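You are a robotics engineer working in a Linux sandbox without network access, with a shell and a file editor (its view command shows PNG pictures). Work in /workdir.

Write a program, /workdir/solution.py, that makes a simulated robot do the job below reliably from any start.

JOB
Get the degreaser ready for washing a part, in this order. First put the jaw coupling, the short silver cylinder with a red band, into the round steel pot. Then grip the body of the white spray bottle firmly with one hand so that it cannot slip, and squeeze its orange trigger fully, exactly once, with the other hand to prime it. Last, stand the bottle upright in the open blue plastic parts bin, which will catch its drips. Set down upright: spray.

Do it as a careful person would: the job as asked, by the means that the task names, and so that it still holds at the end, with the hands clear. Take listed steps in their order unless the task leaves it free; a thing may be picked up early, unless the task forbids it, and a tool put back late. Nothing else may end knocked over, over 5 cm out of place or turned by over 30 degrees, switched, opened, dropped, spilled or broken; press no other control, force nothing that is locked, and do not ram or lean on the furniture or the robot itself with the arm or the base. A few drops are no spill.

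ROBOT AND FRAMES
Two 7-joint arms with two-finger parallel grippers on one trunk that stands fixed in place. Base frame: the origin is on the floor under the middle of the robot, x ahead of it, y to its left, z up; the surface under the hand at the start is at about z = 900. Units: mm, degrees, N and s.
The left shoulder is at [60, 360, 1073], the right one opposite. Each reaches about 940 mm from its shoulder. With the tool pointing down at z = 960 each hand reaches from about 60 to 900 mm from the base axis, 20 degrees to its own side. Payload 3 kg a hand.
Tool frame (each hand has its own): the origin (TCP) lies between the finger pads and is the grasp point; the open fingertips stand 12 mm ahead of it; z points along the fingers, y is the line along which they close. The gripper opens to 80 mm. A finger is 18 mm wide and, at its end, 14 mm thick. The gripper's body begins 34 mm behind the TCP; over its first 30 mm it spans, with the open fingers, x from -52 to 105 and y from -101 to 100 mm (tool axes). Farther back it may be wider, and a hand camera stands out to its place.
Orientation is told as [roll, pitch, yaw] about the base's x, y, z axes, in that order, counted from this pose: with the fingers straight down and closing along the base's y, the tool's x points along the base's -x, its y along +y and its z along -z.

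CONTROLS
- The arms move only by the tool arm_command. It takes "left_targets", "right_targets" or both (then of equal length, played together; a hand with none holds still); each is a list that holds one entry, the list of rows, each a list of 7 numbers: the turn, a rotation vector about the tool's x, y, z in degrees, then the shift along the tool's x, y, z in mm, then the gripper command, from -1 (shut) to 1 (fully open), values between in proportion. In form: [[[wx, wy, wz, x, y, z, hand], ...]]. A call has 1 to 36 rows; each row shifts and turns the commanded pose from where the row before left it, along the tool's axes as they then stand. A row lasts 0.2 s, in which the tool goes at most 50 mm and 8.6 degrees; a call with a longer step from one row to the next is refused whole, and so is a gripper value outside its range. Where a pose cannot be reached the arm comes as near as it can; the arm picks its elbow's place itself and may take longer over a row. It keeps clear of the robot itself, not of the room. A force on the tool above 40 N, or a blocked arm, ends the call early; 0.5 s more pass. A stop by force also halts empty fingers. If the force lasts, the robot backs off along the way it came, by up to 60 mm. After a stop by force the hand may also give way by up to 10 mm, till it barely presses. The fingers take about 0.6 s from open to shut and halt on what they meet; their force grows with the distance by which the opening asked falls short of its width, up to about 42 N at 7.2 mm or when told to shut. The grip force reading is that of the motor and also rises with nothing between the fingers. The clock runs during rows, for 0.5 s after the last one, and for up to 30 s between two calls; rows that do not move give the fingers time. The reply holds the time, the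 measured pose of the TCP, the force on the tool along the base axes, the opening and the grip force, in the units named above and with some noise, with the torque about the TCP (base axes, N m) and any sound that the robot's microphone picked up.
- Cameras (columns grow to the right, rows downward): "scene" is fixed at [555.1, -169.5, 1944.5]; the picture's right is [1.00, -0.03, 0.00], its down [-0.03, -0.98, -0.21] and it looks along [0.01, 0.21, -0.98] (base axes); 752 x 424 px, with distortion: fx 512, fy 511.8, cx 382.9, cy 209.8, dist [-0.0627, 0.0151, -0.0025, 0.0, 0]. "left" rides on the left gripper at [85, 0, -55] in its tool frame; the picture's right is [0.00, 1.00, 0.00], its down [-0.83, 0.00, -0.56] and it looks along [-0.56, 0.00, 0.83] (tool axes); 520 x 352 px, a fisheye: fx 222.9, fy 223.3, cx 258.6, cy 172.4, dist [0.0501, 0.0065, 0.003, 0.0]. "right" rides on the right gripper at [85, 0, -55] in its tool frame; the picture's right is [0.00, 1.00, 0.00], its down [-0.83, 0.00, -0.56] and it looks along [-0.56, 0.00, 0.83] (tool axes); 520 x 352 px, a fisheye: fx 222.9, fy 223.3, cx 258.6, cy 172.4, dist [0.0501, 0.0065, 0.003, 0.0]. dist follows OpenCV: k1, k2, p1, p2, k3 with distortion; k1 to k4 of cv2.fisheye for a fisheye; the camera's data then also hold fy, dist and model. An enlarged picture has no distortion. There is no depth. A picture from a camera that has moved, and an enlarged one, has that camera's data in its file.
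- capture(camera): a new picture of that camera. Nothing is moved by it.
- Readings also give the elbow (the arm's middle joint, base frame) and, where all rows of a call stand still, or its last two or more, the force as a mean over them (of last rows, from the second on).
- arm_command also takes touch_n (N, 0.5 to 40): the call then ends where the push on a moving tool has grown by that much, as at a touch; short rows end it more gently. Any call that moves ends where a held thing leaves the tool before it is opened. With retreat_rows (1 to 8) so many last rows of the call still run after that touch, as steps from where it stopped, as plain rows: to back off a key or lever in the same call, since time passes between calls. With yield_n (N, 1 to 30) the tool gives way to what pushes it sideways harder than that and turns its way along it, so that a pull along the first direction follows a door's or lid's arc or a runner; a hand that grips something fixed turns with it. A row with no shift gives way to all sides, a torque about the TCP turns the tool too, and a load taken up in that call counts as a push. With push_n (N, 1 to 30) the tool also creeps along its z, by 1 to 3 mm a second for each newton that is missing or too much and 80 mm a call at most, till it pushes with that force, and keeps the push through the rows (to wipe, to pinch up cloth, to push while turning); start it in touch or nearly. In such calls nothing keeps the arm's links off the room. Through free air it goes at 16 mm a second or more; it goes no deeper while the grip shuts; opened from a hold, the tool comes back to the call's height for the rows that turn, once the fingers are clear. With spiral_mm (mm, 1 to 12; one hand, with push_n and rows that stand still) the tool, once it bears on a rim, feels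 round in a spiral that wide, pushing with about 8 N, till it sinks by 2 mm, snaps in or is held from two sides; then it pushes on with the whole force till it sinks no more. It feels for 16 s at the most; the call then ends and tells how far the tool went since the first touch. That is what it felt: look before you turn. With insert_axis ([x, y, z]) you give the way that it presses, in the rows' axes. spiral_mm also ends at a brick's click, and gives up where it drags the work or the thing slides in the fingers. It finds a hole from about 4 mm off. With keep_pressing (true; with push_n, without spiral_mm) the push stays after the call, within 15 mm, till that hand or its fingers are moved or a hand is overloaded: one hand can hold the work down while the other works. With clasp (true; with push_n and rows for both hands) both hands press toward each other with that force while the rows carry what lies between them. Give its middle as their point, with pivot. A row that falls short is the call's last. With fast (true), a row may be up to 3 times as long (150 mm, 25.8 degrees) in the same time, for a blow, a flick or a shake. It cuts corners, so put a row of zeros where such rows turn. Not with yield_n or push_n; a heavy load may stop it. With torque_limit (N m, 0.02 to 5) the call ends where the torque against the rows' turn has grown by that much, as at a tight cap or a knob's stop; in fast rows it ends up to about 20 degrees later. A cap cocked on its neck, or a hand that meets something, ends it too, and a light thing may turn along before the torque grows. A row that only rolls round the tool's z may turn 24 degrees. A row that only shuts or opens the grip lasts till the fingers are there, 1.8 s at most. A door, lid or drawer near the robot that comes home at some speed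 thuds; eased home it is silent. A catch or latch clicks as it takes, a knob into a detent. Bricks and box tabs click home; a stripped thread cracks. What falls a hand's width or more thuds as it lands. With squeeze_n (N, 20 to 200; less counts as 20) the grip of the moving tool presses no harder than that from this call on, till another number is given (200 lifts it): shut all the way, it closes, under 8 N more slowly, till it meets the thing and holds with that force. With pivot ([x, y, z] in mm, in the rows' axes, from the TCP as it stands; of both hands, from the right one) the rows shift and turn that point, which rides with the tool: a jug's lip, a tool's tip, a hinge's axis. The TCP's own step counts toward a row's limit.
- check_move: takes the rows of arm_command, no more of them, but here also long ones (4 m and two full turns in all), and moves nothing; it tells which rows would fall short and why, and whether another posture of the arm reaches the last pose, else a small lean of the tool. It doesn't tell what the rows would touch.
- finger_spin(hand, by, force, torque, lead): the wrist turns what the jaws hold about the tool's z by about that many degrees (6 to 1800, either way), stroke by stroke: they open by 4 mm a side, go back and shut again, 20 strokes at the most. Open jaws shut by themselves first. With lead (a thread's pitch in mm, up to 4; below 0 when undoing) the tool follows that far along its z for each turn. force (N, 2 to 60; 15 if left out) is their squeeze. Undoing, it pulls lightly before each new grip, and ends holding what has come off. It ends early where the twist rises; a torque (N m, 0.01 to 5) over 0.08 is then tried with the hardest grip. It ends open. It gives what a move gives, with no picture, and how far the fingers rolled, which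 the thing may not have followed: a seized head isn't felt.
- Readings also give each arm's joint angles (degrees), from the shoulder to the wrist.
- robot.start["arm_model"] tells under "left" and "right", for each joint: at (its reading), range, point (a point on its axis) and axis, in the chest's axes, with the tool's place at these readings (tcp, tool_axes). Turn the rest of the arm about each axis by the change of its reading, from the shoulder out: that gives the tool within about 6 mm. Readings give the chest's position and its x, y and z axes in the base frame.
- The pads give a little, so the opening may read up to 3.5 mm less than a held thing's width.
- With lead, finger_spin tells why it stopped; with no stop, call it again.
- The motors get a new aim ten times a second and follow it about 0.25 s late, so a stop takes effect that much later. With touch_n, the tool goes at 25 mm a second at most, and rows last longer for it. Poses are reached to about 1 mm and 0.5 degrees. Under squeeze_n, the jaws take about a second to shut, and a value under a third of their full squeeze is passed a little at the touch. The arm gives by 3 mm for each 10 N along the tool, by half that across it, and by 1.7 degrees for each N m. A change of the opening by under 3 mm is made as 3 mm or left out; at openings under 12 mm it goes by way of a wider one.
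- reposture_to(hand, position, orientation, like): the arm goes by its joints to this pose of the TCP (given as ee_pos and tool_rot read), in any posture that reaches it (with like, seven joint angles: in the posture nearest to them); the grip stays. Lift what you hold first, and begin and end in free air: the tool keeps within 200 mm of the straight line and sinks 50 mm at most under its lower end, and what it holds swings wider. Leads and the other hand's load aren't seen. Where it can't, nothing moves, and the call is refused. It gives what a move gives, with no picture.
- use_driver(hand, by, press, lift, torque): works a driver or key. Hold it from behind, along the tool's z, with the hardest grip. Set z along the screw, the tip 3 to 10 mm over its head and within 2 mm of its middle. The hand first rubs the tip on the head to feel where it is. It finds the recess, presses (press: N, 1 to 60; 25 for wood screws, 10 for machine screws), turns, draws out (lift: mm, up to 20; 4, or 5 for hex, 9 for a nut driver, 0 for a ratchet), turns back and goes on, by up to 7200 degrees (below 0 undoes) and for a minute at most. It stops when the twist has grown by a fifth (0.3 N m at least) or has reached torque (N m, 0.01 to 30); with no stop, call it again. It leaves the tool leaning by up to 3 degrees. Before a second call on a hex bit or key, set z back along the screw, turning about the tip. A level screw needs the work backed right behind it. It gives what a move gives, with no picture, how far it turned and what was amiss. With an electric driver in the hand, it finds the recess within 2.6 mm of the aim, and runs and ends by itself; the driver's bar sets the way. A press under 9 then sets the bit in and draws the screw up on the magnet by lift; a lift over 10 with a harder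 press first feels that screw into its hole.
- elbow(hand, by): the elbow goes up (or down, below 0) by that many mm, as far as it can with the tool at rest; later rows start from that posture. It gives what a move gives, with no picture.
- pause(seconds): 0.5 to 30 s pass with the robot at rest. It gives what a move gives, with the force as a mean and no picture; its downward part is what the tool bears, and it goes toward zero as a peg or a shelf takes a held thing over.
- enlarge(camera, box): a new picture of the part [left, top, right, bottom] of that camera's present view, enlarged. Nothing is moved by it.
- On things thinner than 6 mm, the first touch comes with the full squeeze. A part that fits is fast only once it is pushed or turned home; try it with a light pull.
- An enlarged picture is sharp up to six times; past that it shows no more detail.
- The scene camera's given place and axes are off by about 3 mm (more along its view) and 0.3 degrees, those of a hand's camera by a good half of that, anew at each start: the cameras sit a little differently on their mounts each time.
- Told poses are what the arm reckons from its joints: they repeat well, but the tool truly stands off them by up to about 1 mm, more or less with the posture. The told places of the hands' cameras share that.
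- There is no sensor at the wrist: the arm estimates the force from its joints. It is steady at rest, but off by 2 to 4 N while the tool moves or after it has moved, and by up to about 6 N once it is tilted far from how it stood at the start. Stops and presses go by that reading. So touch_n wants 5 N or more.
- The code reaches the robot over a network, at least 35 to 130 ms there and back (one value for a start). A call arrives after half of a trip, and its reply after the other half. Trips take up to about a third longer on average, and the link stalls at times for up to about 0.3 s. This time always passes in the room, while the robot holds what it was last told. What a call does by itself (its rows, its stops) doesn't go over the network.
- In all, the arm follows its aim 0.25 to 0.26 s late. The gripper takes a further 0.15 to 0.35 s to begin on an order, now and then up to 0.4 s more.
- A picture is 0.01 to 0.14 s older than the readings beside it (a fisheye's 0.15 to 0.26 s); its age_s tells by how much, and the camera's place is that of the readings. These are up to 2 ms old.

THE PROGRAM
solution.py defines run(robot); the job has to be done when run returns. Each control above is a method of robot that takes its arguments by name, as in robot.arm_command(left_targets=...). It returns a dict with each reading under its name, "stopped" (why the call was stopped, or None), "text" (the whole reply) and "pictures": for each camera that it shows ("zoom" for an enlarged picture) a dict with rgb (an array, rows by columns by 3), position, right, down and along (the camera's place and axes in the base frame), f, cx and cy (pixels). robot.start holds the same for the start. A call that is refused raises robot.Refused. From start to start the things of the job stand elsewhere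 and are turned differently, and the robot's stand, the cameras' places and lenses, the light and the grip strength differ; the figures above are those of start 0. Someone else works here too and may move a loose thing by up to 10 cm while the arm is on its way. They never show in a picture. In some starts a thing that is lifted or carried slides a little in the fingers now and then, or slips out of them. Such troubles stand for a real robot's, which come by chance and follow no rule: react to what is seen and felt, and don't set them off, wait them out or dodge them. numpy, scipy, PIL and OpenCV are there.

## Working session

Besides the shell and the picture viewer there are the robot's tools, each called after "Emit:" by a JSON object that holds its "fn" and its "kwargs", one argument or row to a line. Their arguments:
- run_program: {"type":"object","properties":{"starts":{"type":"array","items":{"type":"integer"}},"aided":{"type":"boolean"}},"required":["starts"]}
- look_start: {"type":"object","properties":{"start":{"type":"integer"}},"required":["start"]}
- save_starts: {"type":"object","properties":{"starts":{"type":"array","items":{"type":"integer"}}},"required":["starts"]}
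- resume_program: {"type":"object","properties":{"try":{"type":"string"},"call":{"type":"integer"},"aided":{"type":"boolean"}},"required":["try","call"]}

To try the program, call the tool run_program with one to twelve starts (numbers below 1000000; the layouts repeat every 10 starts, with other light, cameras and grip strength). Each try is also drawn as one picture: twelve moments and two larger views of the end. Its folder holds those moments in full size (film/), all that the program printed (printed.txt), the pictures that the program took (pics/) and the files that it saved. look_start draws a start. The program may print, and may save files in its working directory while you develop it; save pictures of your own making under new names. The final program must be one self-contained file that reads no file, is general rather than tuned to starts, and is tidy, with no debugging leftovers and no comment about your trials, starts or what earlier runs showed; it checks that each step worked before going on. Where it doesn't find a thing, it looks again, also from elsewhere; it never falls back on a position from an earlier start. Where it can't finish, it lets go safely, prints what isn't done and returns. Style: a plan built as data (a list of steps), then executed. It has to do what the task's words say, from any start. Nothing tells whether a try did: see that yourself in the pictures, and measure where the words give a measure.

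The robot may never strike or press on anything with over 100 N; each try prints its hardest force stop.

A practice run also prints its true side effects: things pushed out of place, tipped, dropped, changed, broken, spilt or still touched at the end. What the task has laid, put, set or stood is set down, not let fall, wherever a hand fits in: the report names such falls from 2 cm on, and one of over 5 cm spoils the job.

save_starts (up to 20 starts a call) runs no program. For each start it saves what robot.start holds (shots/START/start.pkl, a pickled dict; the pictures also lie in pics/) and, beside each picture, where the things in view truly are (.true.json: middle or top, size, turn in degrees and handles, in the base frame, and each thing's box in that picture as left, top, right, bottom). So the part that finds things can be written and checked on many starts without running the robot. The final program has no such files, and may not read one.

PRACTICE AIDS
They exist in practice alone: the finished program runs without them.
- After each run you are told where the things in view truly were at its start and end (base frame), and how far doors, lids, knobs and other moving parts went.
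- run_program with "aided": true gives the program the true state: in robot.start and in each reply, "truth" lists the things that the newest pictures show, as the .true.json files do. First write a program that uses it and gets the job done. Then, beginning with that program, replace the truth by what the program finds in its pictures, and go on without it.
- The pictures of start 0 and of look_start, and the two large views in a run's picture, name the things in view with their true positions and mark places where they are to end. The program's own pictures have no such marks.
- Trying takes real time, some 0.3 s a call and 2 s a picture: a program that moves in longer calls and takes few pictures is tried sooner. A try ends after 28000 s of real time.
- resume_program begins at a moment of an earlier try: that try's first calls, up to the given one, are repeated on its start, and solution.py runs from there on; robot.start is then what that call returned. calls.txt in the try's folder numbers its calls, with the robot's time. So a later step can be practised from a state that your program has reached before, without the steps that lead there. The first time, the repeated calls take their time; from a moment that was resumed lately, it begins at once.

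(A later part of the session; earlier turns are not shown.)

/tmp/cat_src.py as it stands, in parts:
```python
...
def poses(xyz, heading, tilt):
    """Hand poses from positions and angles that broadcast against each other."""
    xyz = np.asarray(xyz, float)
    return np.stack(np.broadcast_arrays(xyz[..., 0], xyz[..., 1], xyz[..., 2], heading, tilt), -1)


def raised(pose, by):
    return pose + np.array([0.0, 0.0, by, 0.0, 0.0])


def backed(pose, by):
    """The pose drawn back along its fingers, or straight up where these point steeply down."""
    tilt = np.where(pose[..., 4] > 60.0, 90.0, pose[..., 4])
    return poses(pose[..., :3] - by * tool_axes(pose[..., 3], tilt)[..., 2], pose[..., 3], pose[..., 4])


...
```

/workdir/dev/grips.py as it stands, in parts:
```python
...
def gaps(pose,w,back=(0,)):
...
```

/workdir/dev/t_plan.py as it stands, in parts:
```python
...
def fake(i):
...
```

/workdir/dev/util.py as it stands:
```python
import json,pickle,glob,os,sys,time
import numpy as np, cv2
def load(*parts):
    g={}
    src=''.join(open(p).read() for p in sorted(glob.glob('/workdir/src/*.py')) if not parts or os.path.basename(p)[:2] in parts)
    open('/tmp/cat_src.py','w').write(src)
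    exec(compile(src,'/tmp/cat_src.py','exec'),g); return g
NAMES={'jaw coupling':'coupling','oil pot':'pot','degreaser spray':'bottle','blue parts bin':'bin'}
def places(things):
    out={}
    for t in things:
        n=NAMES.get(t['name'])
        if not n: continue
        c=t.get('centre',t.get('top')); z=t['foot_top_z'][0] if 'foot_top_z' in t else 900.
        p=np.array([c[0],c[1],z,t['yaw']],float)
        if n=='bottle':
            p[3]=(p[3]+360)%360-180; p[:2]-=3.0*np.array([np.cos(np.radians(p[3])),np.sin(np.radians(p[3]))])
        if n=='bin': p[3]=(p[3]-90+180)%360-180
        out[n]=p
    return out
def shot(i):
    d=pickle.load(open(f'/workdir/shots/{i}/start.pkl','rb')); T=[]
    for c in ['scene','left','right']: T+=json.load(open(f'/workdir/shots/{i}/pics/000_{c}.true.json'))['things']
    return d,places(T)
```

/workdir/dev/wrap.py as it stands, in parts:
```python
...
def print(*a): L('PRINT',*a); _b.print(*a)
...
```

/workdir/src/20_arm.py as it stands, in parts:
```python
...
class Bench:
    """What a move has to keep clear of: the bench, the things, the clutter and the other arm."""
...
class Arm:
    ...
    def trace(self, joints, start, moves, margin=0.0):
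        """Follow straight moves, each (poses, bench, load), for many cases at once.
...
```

```bash
cd /workdir; cat > dev/pp.py <<'E'
# pp.py run_folder out.png call,call,... : a sheet of the program's pictures
import sys,pickle,cv2,numpy as np
P=pickle.load(open(sys.argv[1]+'/pics.pkl','rb')); want=list(map(int,sys.argv[3].split(',')))
ims=[]
for n,k,kw,pics,T in P:
    if n in want:
        for c,p in pics.items():
            im=cv2.imdecode(p['rgb'],1)[...,::-1].copy(); im=cv2.resize(im,(520,int(im.shape[0]*520/im.shape[1]))); 
            pad=np.zeros((352,520,3),np.uint8); pad[:min(352,len(im))]=im[:352]
            cv2.putText(pad,f'{n} {c}',(5,20),0,0.6,(0,255,255),2); ims.append(pad)
while len(ims)%3: ims.append(np.zeros_like(ims[0]))
cv2.imwrite(sys.argv[2],np.vstack([np.hstack(ims[i:i+3]) for i in range(0,len(ims),3)]))
E
python dev/pp.py runs/010_start6 /tmp/a.png 108,111,124,126,127,128
for s in 0 2 4 5 7; do echo "== $s"; grep -E "CARRY|PRIME|STOP|heard|shut|feel|PRINT|False" runs/010_start$s/log.txt | cut -c1-150; done
```

```text
== 0
[ 10    10] CARRY coupling right (0, 53, 0, 75) [773.0, -231.0, 900.0, 15.0] -> [574.0, 47.0, 906.0, 45.0] pot
[ 19    30] feel right left 0.6 z 956.1 w 80.1 [-0.5, -0.4, -0.7]
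[ 23    34] shut right 38.0 41.8
[ 34    55] feel right left 0.4 z 964.5 w 38.0 [-0.6, -0.9, -4.2]
[ 51    70] PRINT Done: put the jaw coupling into the pot
[ 51    70] CARRY bottle right (0, 190, -85, 10) [755.0, 114.0, 900.0, -180.0] -> [570.0, -150.0, 900.0, 160.0] None
[ 68    99] feel right left 0.4 z 1083.5 w 58.0 [2.1, -3.4, 0.1]
[ 74   106] shut right 30.2 42.0
[ 79   116] feel right left 8.0 z 1090.5 w 30.2 [2.5, -2.6, -6.0]
[ 93   130] CARRY bottle right (0, 190, -50, 10) [570.0, -151.0, 900.0, 161.0] -> [705.0, -15.0, 900.0, 100.0] None
[110   161] feel right left 1.0 z 1083.1 w 58.2 [2.7, -1.8, -0.3]
[116   168] shut right 30.4 41.6
[121   179] feel right left 7.7 z 1090.2 w 30.4 [2.7, -2.2, -5.7]
[135   193] PRIME holder right (-27, 98, 0, 30) squeeze (15.5, 205.5, -90, 15)
[151   221] feel right left 1.0 z 1000.0 w 80.1 [0.9, -3.4, 0.2]
[155   226] shut right 54.6 41.6
[171   245] feel left left 0.4 z 1106.6 w 80.1 [1.5, -3.6, -2.2]
[176   250] heard: click
[176   250] shut left 49.9 41.9
[194   277] PRINT Done: hold the bottle and squeeze its trigger once
[194   277] CARRY bottle left (0, 190, -75, 20) [707.0, -16.0, 900.0, 101.0] -> [638.0, 254.0, 904.0, 134.0] bin
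[210   303] feel left left 0.2 z 1084.0 w 58.0 [3.1, -3.0, -0.8]
[215   310] shut left 30.4 42.4
[221   318] changes False [('bin', 'err [2.8, -1.9, -0.0, -1.8] tilt 0')]
[223   329] feel left left 8.1 z 1095.0 w 30.4 [0.5, -0.7, -6.6]
[236   342] PRINT Done: stand the bottle in the bin
== 2
[ 11     9] CARRY coupling right (0, 53, 0, 75) [701.0, -165.0, 900.0, -30.0] -> [480.0, 75.0, 900.0, 0.0] None
[ 21    32] feel right left 0.8 z 955.2 w 80.0 [0.2, -0.7, 1.1]
[ 25    37] shut right 40.5 28.8
[ 28    53] feel right left 13.7 z 961.6 w 39.5 [0.8, -1.4, -4.0]
[ 41    67] CARRY coupling left (0, 53, 0, 90) [492.0, 72.0, 900.0, -45.0] -> [557.0, 320.0, 906.0, -15.0] pot
[ 51    87] feel left left 0.3 z 956.3 w 80.0 [1.6, 0.6, 2.8]
[ 55    92] shut left 40.2 28.7
[ 65   112] feel left left 2.9 z 967.9 w 38.0 [0.5, 0.5, -1.5]
[ 82   127] PRINT Done: put the jaw coupling into the pot
[ 82   127] CARRY bottle left (0, 190, -70, 15) [813.0, -142.0, 900.0, 61.0] -> [570.0, -60.0, 900.0, 80.0] None
[ 99   159] feel left left 0.9 z 1084.0 w 58.0 [1.8, 1.9, 0.0]
[105   167] shut left 30.0 29.6
[110   177] feel left left 8.3 z 1091.1 w 30.0 [2.0, 4.2, -5.8]
[124   191] PRIME holder right (-27, 98, 0, 30) squeeze (15.5, 205.5, -90, 15)
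[139   221] feel right left 0.2 z 999.4 w 80.0 [-0.4, 1.5, -1.2]
[142   224] shut right 54.5 28.9
[159   246] feel left left 0.6 z 1106.3 w 80.0 [0.2, 2.1, 0.7]
[165   253] heard: click
[165   253] shut left 51.5 29.1
[183   278] PRINT Done: hold the bottle and squeeze its trigger once
[183   278] CARRY bottle left (0, 190, -75, 20) [567.0, -64.0, 900.0, 78.0] -> [706.0, 126.0, 904.0, 91.0] bin
[199   306] feel left left 0.2 z 1084.1 w 58.0 [1.3, 3.9, 1.1]
[205   314] shut left 30.0 28.7
[213   324] changes False [('bin', 'err [3.9, 9.2, -0.0, 177.1] tilt 0')]
[215   335] feel left left 7.9 z 1094.9 w 30.2 [3.5, 2.7, -3.5]
[229   348] PRINT Done: stand the bottle in the bin
== 4
[ 10     8] CARRY coupling right (0, 53, 0, 75) [713.0, -267.0, 900.0, 15.0] -> [632.0, -40.0, 906.0, 45.0] pot
[ 19    29] feel right left 0.4 z 955.7 w 79.9 [-1.0, 1.0, 2.4]
[ 23    33] shut right 53.3 43.2
[ 26    41] shut right 37.9 43.0
[ 35    59] feel right left 1.0 z 965.9 w 37.9 [-1.8, 1.4, -4.0]
[ 38    61] STOP stopped in row 1 (right hand): the force on the tool passed its limit at 40 N (the readings are from after the stop); the commanded p
[ 52    74] PRINT Done: put the jaw coupling into the pot
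[ 52    74] CARRY bottle right (0, 190, -75, 20) [799.0, -149.0, 900.0, 105.0] -> [480.0, -330.0, 900.0, -180.0] None
[ 69   102] feel right left 0.5 z 1084.4 w 58.0 [-1.8, 1.9, 1.2]
[ 75   110] shut right 30.2 42.4
[ 80   122] feel right left 8.5 z 1091.5 w 30.2 [-1.7, 0.9, -3.8]
[ 93   136] CARRY bottle right (0, 190, 75, 20) [481.0, -330.0, 900.0, -179.0] -> [570.0, 120.0, 900.0, -80.0] None
[109   168] feel right left 0.8 z 1083.6 w 58.2 [0.5, 1.9, -0.6]
[115   176] shut right 30.2 43.0
[120   190] feel right left 8.0 z 1091.0 w 30.2 [0.5, 2.4, -3.6]
[134   204] PRIME holder left (-27, 98, 0, 30) squeeze (15.5, 205.5, 90, 15)
[150   234] feel left left 1.2 z 1000.6 w 79.9 [-0.6, 2.2, 1.1]
[154   238] shut left 54.0 43.1
[171   259] feel right left 0.5 z 1106.5 w 79.9 [-0.5, 2.1, 0.9]
[176   264] heard: click
[176   264] shut right 51.1 42.0
[194   289] PRINT Done: hold the bottle and squeeze its trigger once
[194   289] CARRY bottle left (0, 190, -50, 10) [572.0, 119.0, 900.0, -82.0] -> [660.0, 255.0, 900.0, -20.0] None
[211   320] feel left left 0.7 z 1083.0 w 58.0 [-0.3, 1.8, -2.9]
[217   328] shut left 30.2 43.1
[220   337] feel left left 8.3 z 1090.8 w 30.2 [0.2, 0.8, -4.4]
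[233   351] CARRY bottle left (0, 190, 75, 20) [663.0, 254.0, 900.0, -24.0] -> [848.0, 169.0, 904.0, -26.0] bin
[249   378] feel left left 0.5 z 1083.6 w 58.2 [-1.1, -2.1, -2.1]
[255   385] shut left 30.2 43.2
[261   393] changes False [('bin', 'err [-1.3, 1.9, 0.0, -1.4] tilt 0')]
[263   403] feel left left 8.8 z 1095.8 w 30.2 [0.1, -1.1, -6.3]
[276   417] PRINT Done: stand the bottle in the bin
== 5
[ 10     8] CARRY coupling right (0, 53, 0, 75) [630.0, -123.0, 900.0, 45.0] -> [639.0, 32.0, 906.0, 75.0] pot
[ 20    29] feel right left 0.2 z 955.8 w 80.1 [-0.7, 1.5, -0.3]
[ 24    34] shut right 52.2 37.0
[ 27    41] shut right 37.8 36.8
[ 38    63] feel right left 1.5 z 966.4 w 37.8 [0.7, 1.3, -0.9]
[ 40    64] track right pot False [642.0, 28.0, 900.0, 0.0] err [0.0, -1.0, 0.0, 0.0] tilt 0 tcp z 966.3
[ 45    69] changes False [('pot', 'err [0.0, -1.0, 0.0, 0.0] tilt 0')]
[ 56    89] feel right left 1.5 z 966.3 w 37.8 [0.1, 1.6, -2.4]
[ 58    90] track right pot False [642.0, 26.0, 900.0, 0.0] err [0.2, -2.8, 0.0, 0.0] tilt 0 tcp z 966.3
[ 63    94] changes False [('pot', 'err [0.2, -2.8, 0.0, 0.0] tilt 0')]
[ 74   114] feel right left 1.4 z 966.3 w 37.8 [-0.3, 0.9, -2.7]
[ 91   132] PRINT Done: put the jaw coupling into the pot
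[ 91   132] CARRY bottle right (0, 190, 50, 10) [751.0, -114.0, 900.0, 2.0] -> [570.0, -105.0, 900.0, 80.0] None
[108   160] feel right left 1.3 z 1083.9 w 57.9 [-0.5, 2.7, -0.3]
[114   168] shut right 30.3 36.8
[119   179] feel right left 7.9 z 1090.4 w 30.3 [-1.5, 0.7, -4.7]
[133   195] PRIME holder right (-27, 98, 0, 30) squeeze (15.5, 205.5, -90, 15)
[150   225] feel right left 1.0 z 1000.0 w 80.1 [-0.7, 1.8, 0.4]
[153   229] shut right 54.0 37.1
[168   247] feel left left 0.7 z 1106.0 w 80.1 [-0.4, 0.5, -0.7]
[174   253] heard: click
[174   253] shut left 51.3 36.6
[192   279] PRINT Done: hold the bottle and squeeze its trigger once
[192   279] CARRY bottle left (0, 190, -70, 15) [566.0, -100.0, 900.0, 80.0] -> [525.0, -105.0, 900.0, 60.0] None
[209   307] feel left left 0.5 z 1084.3 w 57.9 [-0.5, -0.9, -1.0]
[215   315] shut left 30.3 36.8
[220   322] feel left left 8.1 z 1090.9 w 30.3 [-0.7, -0.8, -5.4]
[234   336] CARRY bottle left (0, 190, -70, 15) [520.0, -102.0, 900.0, 61.0] -> [525.0, 210.0, 900.0, 160.0] None
[250   364] feel left left 0.4 z 1083.8 w 58.2 [-1.3, -0.5, 0.5]
[256   372] shut left 30.0 37.6
[261   385] feel left left 7.1 z 1089.9 w 30.0 [-0.2, -1.5, -3.7]
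[275   400] CARRY bottle left (0, 190, -75, 20) [523.0, 210.0, 900.0, 159.0] -> [813.0, 242.0, 904.0, 101.0] bin
[292   429] feel left left 0.5 z 1083.9 w 58.2 [-1.6, -2.9, 1.3]
[298   437] shut left 30.3 37.0
[304   447] changes False [('bin', 'err [0.9, 2.3, 0.0, 2.7] tilt 0')]
[306   457] feel left left 8.3 z 1095.2 w 30.3 [1.0, -0.4, -4.9]
[320   470] PRINT Done: stand the bottle in the bin
== 7
[ 10     9] CARRY bottle left (0, 190, 50, 10) [573.0, -207.0, 900.0, -59.0] -> [525.0, 120.0, 900.0, -20.0] None
[ 27    40] feel left left 1.0 z 1083.8 w 57.9 [1.7, -1.7, 1.4]
[ 33    48] shut left 30.1 44.0
[ 38    57] feel left left 17.6 z 1100.1 w 28.8 [0.1, -0.8, 1.6]
[ 52    70] CARRY coupling right (0, 53, 0, 90) [751.0, -314.0, 900.0, -30.0] -> [696.0, -190.0, 906.0, -15.0] pot
[ 62    92] feel right left 0.6 z 956.3 w 80.0 [-0.1, 0.1, 0.9]
[ 66    96] shut right 53.4 44.2
[ 69   104] shut right 37.8 43.8
[ 79   123] feel right left 9.2 z 974.2 w 37.6 [0.5, 0.1, -2.5]
[ 97   138] PRINT Done: put the jaw coupling into the pot
[ 97   138] PRIME holder right (-27, 98, 0, 30) squeeze (15.5, 205.5, -90, 15)
[114   168] feel right left 0.8 z 1000.3 w 79.5 [0.4, -0.1, -0.9]
[118   173] shut right 53.0 43.6
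[134   194] feel left left 0.8 z 1106.6 w 79.8 [2.0, -0.2, 1.7]
[140   201] heard: click
[140   201] shut left 51.4 43.6
[158   228] PRINT Done: hold the bottle and squeeze its trigger once
[158   228] CARRY bottle left (0, 190, -75, 20) [510.0, 117.0, 900.0, -18.0] -> [721.0, 253.0, 904.0, 19.0] bin
[175   257] feel left left 1.0 z 1084.1 w 57.8 [3.1, -1.5, 1.7]
[181   264] shut left 30.1 44.1
[188   273] changes False [('bin', 'err [2.8, 4.2, 0.0, 0.6] tilt 0')]
[190   283] feel left left 13.1 z 1100.1 w 29.3 [2.7, -1.5, -3.5]
[204   296] PRINT Done: stand the bottle in the bin
```

View /tmp/a.png

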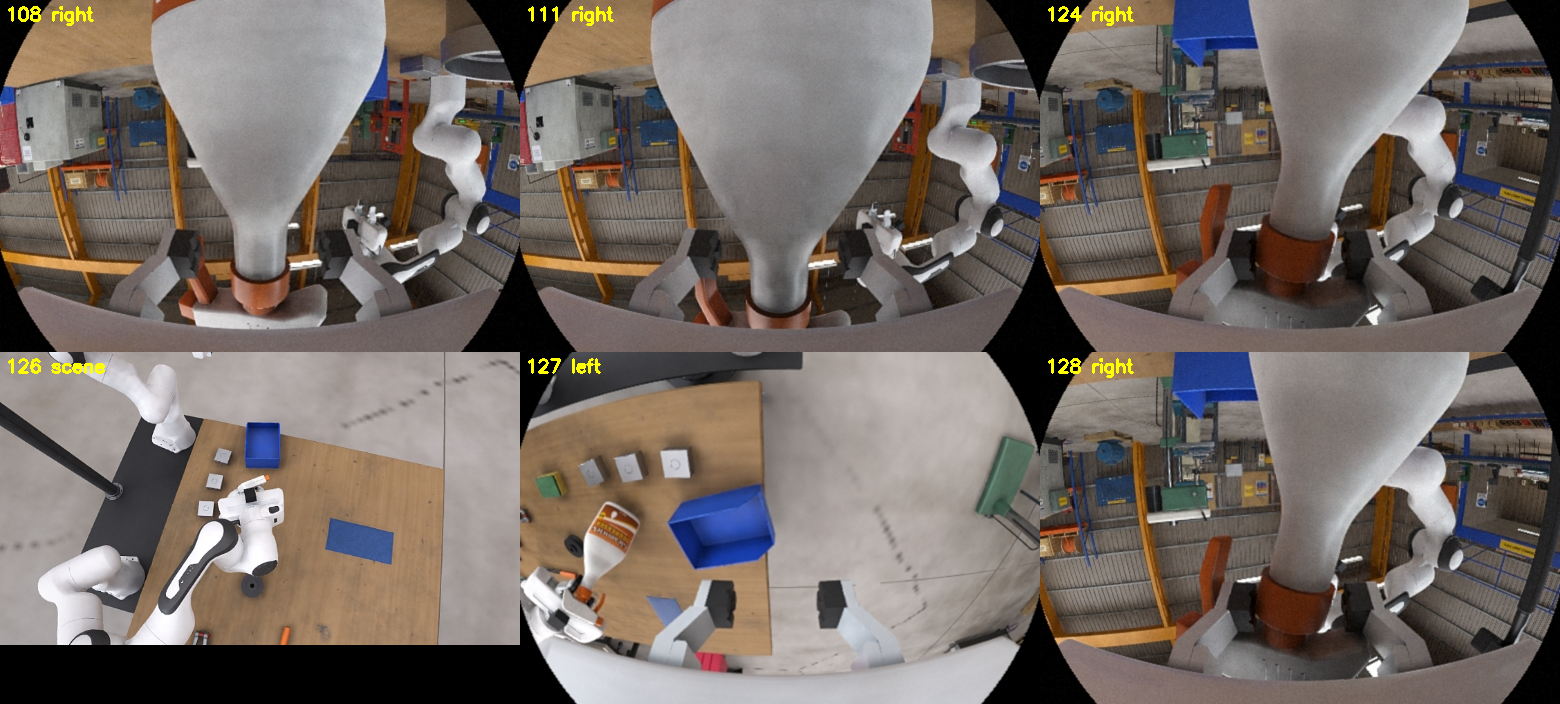

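```bash
cd /workdir; ls -ld --time-style=full-iso runs/010_* runs/009_*; ls -l --time-style=full-iso runs/010_start*/log.txt; sed -n '/feel right left 1.0 z 965.9/,/survey pot/p' runs/010_start4/log.txt | cut -c1-420; df -h /workdir | tail -1; du -sh runs
```

```text
drwxr-xr-x 4 agent agent 4096 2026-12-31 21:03:46.854402638 +0000 runs/009_start1
drwxr-xr-x 4 agent agent 4096 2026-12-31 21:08:16.298415519 +0000 runs/009_start8
drwxr-xr-x 4 agent agent 4096 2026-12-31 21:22:22.198455959 +0000 runs/010_start0
drwxr-xr-x 4 agent agent 4096 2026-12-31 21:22:47.590457173 +0000 runs/010_start2
drwxr-xr-x 4 agent agent 4096 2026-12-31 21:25:11.202464038 +0000 runs/010_start4
drwxr-xr-x 4 agent agent 4096 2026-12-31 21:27:04.458469453 +0000 runs/010_start5
drwxr-xr-x 4 agent agent 4096 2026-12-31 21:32:23.986484728 +0000 runs/010_start6
drwxr-xr-x 4 agent agent 4096 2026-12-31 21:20:56.138451845 +0000 runs/010_start7
drwxr-xr-x 4 agent agent 4096 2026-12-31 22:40:36.310680367 +0000 runs/010_start9
-rw-r--r-- 1 agent agent 12268 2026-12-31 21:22:04.846455129 +0000 runs/010_start0/log.txt
-rw-r--r-- 1 agent agent 11908 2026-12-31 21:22:33.006456475 +0000 runs/010_start2/log.txt
-rw-r--r-- 1 agent agent 14157 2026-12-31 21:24:55.666463295 +0000 runs/010_start4/log.txt
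-rw-r--r-- 1 agent agent 15323 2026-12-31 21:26:35.518468069 +0000 runs/010_start5/log.txt
-rw-r--r-- 1 agent agent 15732 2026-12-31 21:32:04.138483779 +0000 runs/010_start6/log.txt
-rw-r--r-- 1 agent agent 10066 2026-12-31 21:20:30.790450633 +0000 runs/010_start7/log.txt
-rw-r--r-- 1 agent agent 85406 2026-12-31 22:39:41.838677763 +0000 runs/010_start9/log.txt
[ 35    59] feel right left 1.0 z 965.9 w 37.9 [-1.8, 1.4, -4.0]
[ 37    60] track right pot True [633.0, -37.0, 900.0, 0.0] err [1.5, 1.8, 0.0, 0.0] tilt 0 tcp z 965.5
[ 38    61] STOP stopped in row 1 (right hand): the force on the tool passed its limit at 40 N (the readings are from after the stop); the commanded pose is now the measured one
[ 39    64] move right [632.0, -39.0, 1076.0, 45.0, 75.0] off 0.9 dq 0.0 w 41.9
[ 41    65] track right coupling True [634.0, -36.0, 906.0, 0.0] err [2.2, 1.8, 0.0, 0.0] tilt 0 tcp z 1075.2
[ 43    66] track right pot True [633.0, -38.0, 900.0, 0.0] err [1.6, 0.9, 0.0, 0.0] tilt 0 tcp z 1075.2
[ 44    69] move right [557.0, -151.0, 1160.0, 37.0, 83.0] off 0.5 dq 0.0 w 41.9
[ 45    71] move right [437.0, -270.0, 1207.0, 20.0, 89.0] off 0.7 dq 0.0 w 41.9
[ 46    73] move right [300.0, -430.0, 1290.0, 0.0, 90.0] off 0.6 dq 0.0 w 41.9
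[ 52    74] survey pot [632.0, -41.0, 900.0, 0.0] err [0.8, -1.5, 0.0, 0.0] tilt 0
/dev/vda        252G  2.3G   79G   3% /
869M	runs
```

```bash
cd /workdir; cat dev/t_map.py; python - <<'E'
import pickle,numpy as np
d=pickle.load(open('shots/0/start.pkl','rb'))
m=d['arm_model']['left']
for k,v in m.items(): print(k,np.round(np.array(v),1).tolist())
E
```

```text
import sys; sys.path.insert(0,'dev')
from t_plan import *
job=fake(3); h=job.hands[0]
empty=Bench({},job.bench.room*0+999)
H=np.arange(-140,101,20.)
for z,t in ((1158,60),(1270,60),(1158,75)):
  print('z',z,'tilt',t,' '*6,''.join(f'{int(x):4d}' for x in H))
  for x,y in ((550,-150),(700,-150),(700,100),(800,-150),(800,100),(900,100),(900,300),(650,300)):
    T=poses(np.array([x,y,z]),H,t); j,c=h.arm.trace(h.joints,h.pose,[(raised(T,max(1280-z,0)),empty,None),(T,empty,None)],3)
    print(f'{x:4d},{y:4d} out {np.degrees(np.arctan2(y-360,x-60)):4.0f}  ',''.join('   .' if not np.isfinite(v) else f'{v:4.1f}' for v in c))
at [4.0, 3.4, 4.1, 96.3, -0.2, 80.3, 8.1]
range [[-164.0, 164.0], [-99.0, 99.0], [-164.0, 164.0], [6.0, 174.0], [-164.0, 164.0], [-33.0, 179.0], [-209.0, 119.0]]
point [[60.0, 360.0, 0.0], [60.0, 360.0, 0.0], [78.5, 358.7, 315.5], [160.0, 347.1, 310.6], [548.5, 292.1, 327.8], [548.5, 292.1, 327.8], [635.7, 279.6, 220.8]]
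axis [[0.0, 0.0, -1.0], [0.1, 1.0, 0.0], [-0.1, 0.0, -1.0], [0.1, 1.0, -0.0], [-1.0, 0.1, 0.2], [0.1, 1.0, -0.0], [-0.0, 0.0, 1.0]]Traceback (most recent call last):
    return bound(*args, **kwds)
numpy._core._exceptions._UFuncOutputCastingError: Cannot cast ufunc 'multiply' output from dtype('float64') to dtype('bool') with casting rule 'same_kind'

During handling of the above exception, another exception occurred:

Traceback (most recent call last):
  File "<stdin>", line 4, in <module>
numpy._core._exceptions._UFuncOutputCastingError: Cannot cast ufunc 'multiply' output from dtype('float64') to dtype('bool') with casting rule 'same_kind'
```

```bash
cd /workdir; rm -rf runs/010_start9/pics runs/00[2-8]*/pics; cat > dev/t_map.py <<'E'
import sys; sys.path.insert(0,'dev')
from t_plan import *
job=fake(3); h=job.hands[0]
empty=Bench({},job.bench.room*0+999)
H=np.arange(-160,141,20.)
for z,t in ((1158,45),(1158,60),(1158,75),(1158,90),(1270,60),(1090,15),(1000,30)):
  print('z',z,'tilt',t,' '*10,''.join(f'{int(x):4d}' for x in H))
  for x,y in ((550,-150),(700,-150),(700,100),(800,-150),(800,100),(900,100),(900,300)):
    T=poses(np.array([x,y,z]),H,t); j,c=h.arm.trace(h.joints,h.pose,[(raised(backed(T,60),60),empty,None),(T,empty,None)],1)
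    print(f'{x:4d},{y:4d} out {np.degrees(np.arctan2(y-360,x-60)):4.0f} {np.hypot(y-360,x-60):4.0f} ',''.join('   .' if not np.isfinite(v) else f'{v:4.1f}' for v in c))
E
python dev/t_map.py
```

```text
z 1158 tilt 45            -160-140-120-100 -80 -60 -40 -20   0  20  40  60  80 100 120 140
 550,-150 out  -46  707     .   . 3.6 3.4 3.2 3.1 3.3 3.6 3.8 3.8 4.3   .   .   .   .   .
 700,-150 out  -39  818     .   .   .   . 3.6 3.4 3.4 3.7 4.0   .   .   .   .   .   .   .
 700, 100 out  -22  691     .   .   . 3.3 3.0 2.8 2.7 2.6 2.9 3.1 3.6 5.3   .   .   .   .
 800,-150 out  -35  899     .   .   .   .   .   . 4.6 5.7   .   .   .   .   .   .   .   .
 800, 100 out  -19  784     .   .   .   . 3.5 3.2 3.0 2.9 3.2 3.4 3.7   .   .   .   .   .
 900, 100 out  -17  879     .   .   .   .   .   . 3.7 3.3 3.6   .   .   .   .   .   .   .
 900, 300 out   -4  842     .   .   .   .   .   . 3.3 3.1 3.0 3.2 3.8   .   .   .   .   .
z 1158 tilt 60            -160-140-120-100 -80 -60 -40 -20   0  20  40  60  80 100 120 140
 550,-150 out  -46  707     .   . 3.6 3.3 3.2 3.1 3.2 3.4 3.7 4.1   .   .   .   .   .   .
 700,-150 out  -39  818     .   .   .   .   . 3.6 3.5 3.8   .   .   .   .   .   .   .   .
 700, 100 out  -22  691     .   .   . 3.2 2.9 2.8 2.6 2.6 2.8 3.0 3.2 4.3   .   .   .   .
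 800,-150 out  -35  899     .   .   .   .   .   .   .   .   .   .   .   .   .   .   .   .
 800, 100 out  -19  784     .   .   .   .   . 3.2 3.0 3.0 3.1 3.4   .   .   .   .   .   .
 900, 100 out  -17  879     .   .   .   .   .   .   .   .   .   .   .   .   .   .   .   .
 900, 300 out   -4  842     .   .   .   .   .   .   .   . 3.6   .   .   .   .   .   .   .
z 1158 tilt 75            -160-140-120-100 -80 -60 -40 -20   0  20  40  60  80 100 120 140
 550,-150 out  -46  707     .   .   . 3.6 3.4 3.4 3.5 3.6 3.8   .   .   .   .   .   .   .
 700,-150 out  -39  818     .   .   .   .   .   .   .   .   .   .   .   .   .   .   .   .
 700, 100 out  -22  691     .   .   . 3.4 3.1 2.9 2.8 2.8 2.9 3.1 3.3   .   .   .   .   .
 800,-150 out  -35  899     .   .   .   .   .   .   .   .   .   .   .   .   .   .   .   .
 800, 100 out  -19  784     .   .   .   .   .   .   .   .   .   .   .   .   .   .   .   .
 900, 100 out  -17  879     .   .   .   .   .   .   .   .   .   .   .   .   .   .   .   .
 900, 300 out   -4  842     .   .   .   .   .   .   .   .   .   .   .   .   .   .   .   .
z 1158 tilt 90            -160-140-120-100 -80 -60 -40 -20   0  20  40  60  80 100 120 140
 550,-150 out  -46  707     .   .   .   .   .   .   .   .   .   .   .   .   .   .   .   .
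 700,-150 out  -39  818     .   .   .   .   .   .   .   .   .   .   .   .   .   .   .   .
 700, 100 out  -22  691     .   .   .   .   .   .   .   .   .   .   .   .   .   .   .   .
 800,-150 out  -35  899     .   .   .   .   .   .   .   .   .   .   .   .   .   .   .   .
 800, 100 out  -19  784     .   .   .   .   .   .   .   .   .   .   .   .   .   .   .   .
 900, 100 out  -17  879     .   .   .   .   .   .   .   .   .   .   .   .   .   .   .   .
 900, 300 out   -4  842     .   .   .   .   .   .   .   .   .   .   .   .   .   .   .   .
z 1270 tilt 60            -160-140-120-100 -80 -60 -40 -20   0  20  40  60  80 100 120 140
 550,-150 out  -46  707     .   .   .   . 3.3 3.2 3.3 3.5 4.0   .   .   .   .   .   .   .
 700,-150 out  -39  818     .   .   .   .   .   .   .   .   .   .   .   .   .   .   .   .
 700, 100 out  -22  691     .   .   .   .   . 2.9 2.7 2.7 2.8 3.1   .   .   .   .   .   .
 800,-150 out  -35  899     .   .   .   .   .   .   .   .   .   .   .   .   .   .   .   .
 800, 100 out  -19  784     .   .   .   .   .   .   .   .   .   .   .   .   .   .   .   .
 900, 100 out  -17  879     .   .   .   .   .   .   .   .   .   .   .   .   .   .   .   .
 900, 300 out   -4  842     .   .   .   .   .   .   .   .   .   .   .   .   .   .   .   .
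z 1090 tilt 15            -160-140-120-100 -80 -60 -40 -20   0  20  40  60  80 100 120 140
 550,-150 out  -46  707     . 4.6 4.2 4.1   .   .   . 4.9 3.6 3.8 4.1   .   .   .   .   .
 700,-150 out  -39  818     .   .   . 4.2 4.2   .   . 5.2 4.1 4.1   .   .   .   .   .   .
 700, 100 out  -22  691     .   .   .   . 3.6 3.5   .   . 5.6 3.3 3.4 3.8   .   .   .   .
 800,-150 out  -35  899     .   .   .   . 4.8 4.3 4.9   .   .   .   .   .   .   .   .   .
 800, 100 out  -19  784     .   .   . 4.9 4.0 3.9   .   . 5.4 4.2 4.3   .   .   .   .   .
 900, 100 out  -17  879     .   .   .   .   . 4.0 4.0 5.1   . 5.0 6.0   .   .   .   .   .
 900, 300 out   -4  842     .   .   .   .   . 4.0 3.9   .   . 6.1 5.5 5.3   .   .   .   .
z 1000 tilt 30            -160-140-120-100 -80 -60 -40 -20   0  20  40  60  80 100 120 140
 550,-150 out  -46  707     . 4.9 4.7 4.6 4.7   .   . 4.9 4.4 4.4 4.6   .   .   .   .   .
 700,-150 out  -39  818     .   .   . 4.8 4.7 4.7   .   . 5.0 5.0   .   .   .   .   .   .
 700, 100 out  -22  691     .   . 4.7 4.4 4.3 4.4   .   . 5.2 4.2 4.5 5.1   .   .   .   .
 800,-150 out  -35  899     .   .   .   . 5.6 4.8 4.6 5.1 5.4   .   .   .   .   .   .   .
 800, 100 out  -19  784     .   .   . 5.0 4.5 4.4 4.3 5.3 5.5 6.1 7.0 7.7   .   .   .   .
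 900, 100 out  -17  879     .   .   .   .   . 4.6 4.5 4.2 4.6 4.9   .   .   .   .   .   .
 900, 300 out   -4  842     .   .   .   .   . 4.5 4.4 4.3 4.5 4.7 5.1 5.7   .   .   .   .
```

```bash
cd /workdir; sed -i '/^for t in (10,20)/,$d' dev/grips.py; cat > /tmp/g2.py <<'E'
exec(open('/workdir/dev/grips.py').read())
for turn,us in ((0,(0,-5,-10)),(180,(0,6,12,18))):
  for t in (35,45,50,55,60):
    for u in us:
      for z in (254,258):
        print(turn,'tilt',t,'u',u,'z',z,gaps(P(u,z,turn,t),60,bk))
E
python /tmp/g2.py | awk '{print $1,$3,$5,$7,$8,$9,$10,$11,$12,$13,$14,$15}'
```

```text
0 35 0 254 palm 9(head) body 25(head) box 40(head) cam 49(tail)
0 35 0 258 palm 11(head) body 27(head) box 44(head) cam 49(tail)
0 35 -5 254 palm 13(head) body 29(head) box 41(head) cam 54(tail)
0 35 -5 258 palm 15(head) body 31(head) box 45(head) cam 53(tail)
0 35 -10 254 palm 17(head) body 33(head) box 42(head) cam 59(tail)
0 35 -10 258 palm 19(head) body 35(head) box 46(head) cam 58(tail)
0 45 0 254 palm 11(head) body 27(head) box 43(head) cam 53(tail)
0 45 0 258 palm 14(head) body 30(head) box 47(head) cam 53(tail)
0 45 -5 254 palm 14(head) body 30(head) box 43(head) cam 58(tail)
0 45 -5 258 palm 17(head) body 33(head) box 47(head) cam 58(tail)
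0 45 -10 254 palm 18(head) body 34(head) box 43(head) cam 63(tail)
0 45 -10 258 palm 21(head) body 37(head) box 47(head) cam 63(tail)
0 50 0 254 palm 12(head) body 28(head) box 43(head) cam 55(tail)
0 50 0 258 palm 15(head) body 31(head) box 47(head) cam 56(tail)
0 50 -5 254 palm 15(head) body 31(head) box 43(head) cam 60(tail)
0 50 -5 258 palm 18(head) body 34(head) box 47(head) cam 61(tail)
0 50 -10 254 palm 18(head) body 34(head) box 44(head) cam 65(tail)
0 50 -10 258 palm 21(head) body 37(head) box 48(head) cam 66(tail)
0 55 0 254 palm 13(head) body 29(head) box 44(head) cam 58(tail)
0 55 0 258 palm 17(head) body 33(head) box 48(head) cam 59(tail)
0 55 -5 254 palm 16(head) body 32(head) box 44(head) cam 63(tail)
0 55 -5 258 palm 19(head) body 35(head) box 48(head) cam 64(tail)
0 55 -10 254 palm 19(head) body 35(head) box 44(head) cam 68(tail)
0 55 -10 258 palm 22(head) body 38(head) box 48(head) cam 69(tail)
0 60 0 254 palm 15(head) body 31(head) box 43(head) cam 60(head)
0 60 0 258 palm 18(head) body 34(head) box 47(head) cam 61(head)
0 60 -5 254 palm 17(head) body 33(head) box 44(head) cam 65(tail)
0 60 -5 258 palm 21(head) body 37(head) box 48(head) cam 66(head)
0 60 -10 254 palm 20(head) body 36(head) box 44(head) cam 70(tail)
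0 60 -10 258 palm 23(head) body 39(head) box 48(head) cam 71(head)
180 35 0 254 palm -7(head) body -2(nozzle) box 38(head) cam 39(nozzle)
180 35 0 258 palm -4(head) body 1(nozzle) box 42(head) cam 37(nozzle)
180 35 6 254 palm -6(nozzle) body 3(nozzle) box 37(head) cam 44(nozzle)
180 35 6 258 palm -3(nozzle) body 6(nozzle) box 41(head) cam 42(nozzle)
180 35 12 254 palm -6(nozzle) body 8(nozzle) box 37(head) cam 50(nozzle)
180 35 12 258 palm -3(nozzle) body 11(nozzle) box 41(head) cam 48(nozzle)
180 35 18 254 palm -3(nozzle) body 13(nozzle) box 37(head) cam 55(nozzle)
180 35 18 258 palm -1(nozzle) body 15(nozzle) box 41(head) cam 53(nozzle)
180 45 0 254 palm -3(head) body 3(nozzle) box 41(head) cam 36(nozzle)
180 45 0 258 palm 0(head) body 7(nozzle) box 45(head) cam 35(nozzle)
180 45 6 254 palm -1(nozzle) body 7(nozzle) box 41(head) cam 42(nozzle)
180 45 6 258 palm 3(nozzle) body 10(nozzle) box 45(head) cam 41(nozzle)
180 45 12 254 palm -1(nozzle) body 12(nozzle) box 41(head) cam 47(nozzle)
180 45 12 258 palm 3(nozzle) body 14(nozzle) box 45(head) cam 47(nozzle)
180 45 18 254 palm -0(nozzle) body 16(nozzle) box 40(head) cam 53(nozzle)
180 45 18 258 palm 3(nozzle) body 19(nozzle) box 44(head) cam 53(nozzle)
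180 50 0 254 palm -0(head) body 8(nozzle) box 42(head) cam 35(nozzle)
180 50 0 258 palm 4(head) body 12(nozzle) box 46(head) cam 35(nozzle)
180 50 6 254 palm 2(head) body 10(nozzle) box 42(head) cam 41(nozzle)
180 50 6 258 palm 5(head) body 13(nozzle) box 46(head) cam 41(nozzle)
180 50 12 254 palm 2(nozzle) body 14(nozzle) box 42(head) cam 47(nozzle)
180 50 12 258 palm 6(nozzle) body 17(nozzle) box 46(head) cam 47(nozzle)
180 50 18 254 palm 2(nozzle) body 18(nozzle) box 41(head) cam 53(nozzle)
180 50 18 258 palm 6(nozzle) body 21(nozzle) box 45(head) cam 53(nozzle)
180 55 0 254 palm 3(head) body 13(nozzle) box 43(head) cam 35(nozzle)
180 55 0 258 palm 7(head) body 17(nozzle) box 47(head) cam 35(nozzle)
180 55 6 254 palm 4(head) body 13(nozzle) box 43(head) cam 41(nozzle)
180 55 6 258 palm 7(head) body 17(nozzle) box 47(head) cam 41(nozzle)
180 55 12 254 palm 6(nozzle) body 16(nozzle) box 43(head) cam 47(nozzle)
180 55 12 258 palm 10(nozzle) body 20(nozzle) box 47(head) cam 47(nozzle)
180 55 18 254 palm 6(nozzle) body 20(nozzle) box 42(head) cam 53(nozzle)
180 55 18 258 palm 10(nozzle) body 23(nozzle) box 46(head) cam 53(nozzle)
180 60 0 254 palm 6(head) body 17(nozzle) box 44(head) cam 34(nozzle)
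180 60 0 258 palm 10(head) body 21(nozzle) box 47(head) cam 35(nozzle)
180 60 6 254 palm 6(head) body 17(nozzle) box 43(head) cam 40(nozzle)
180 60 6 258 palm 10(head) body 21(nozzle) box 47(head) cam 41(nozzle)
180 60 12 254 palm 9(head) body 19(nozzle) box 43(head) cam 46(nozzle)
180 60 12 258 palm 12(head) body 23(nozzle) box 47(head) cam 47(nozzle)
180 60 18 254 palm 9(nozzle) body 22(nozzle) box 43(head) cam 52(nozzle)
180 60 18 258 palm 13(nozzle) body 25(nozzle) box 47(head) cam 53(nozzle)
```

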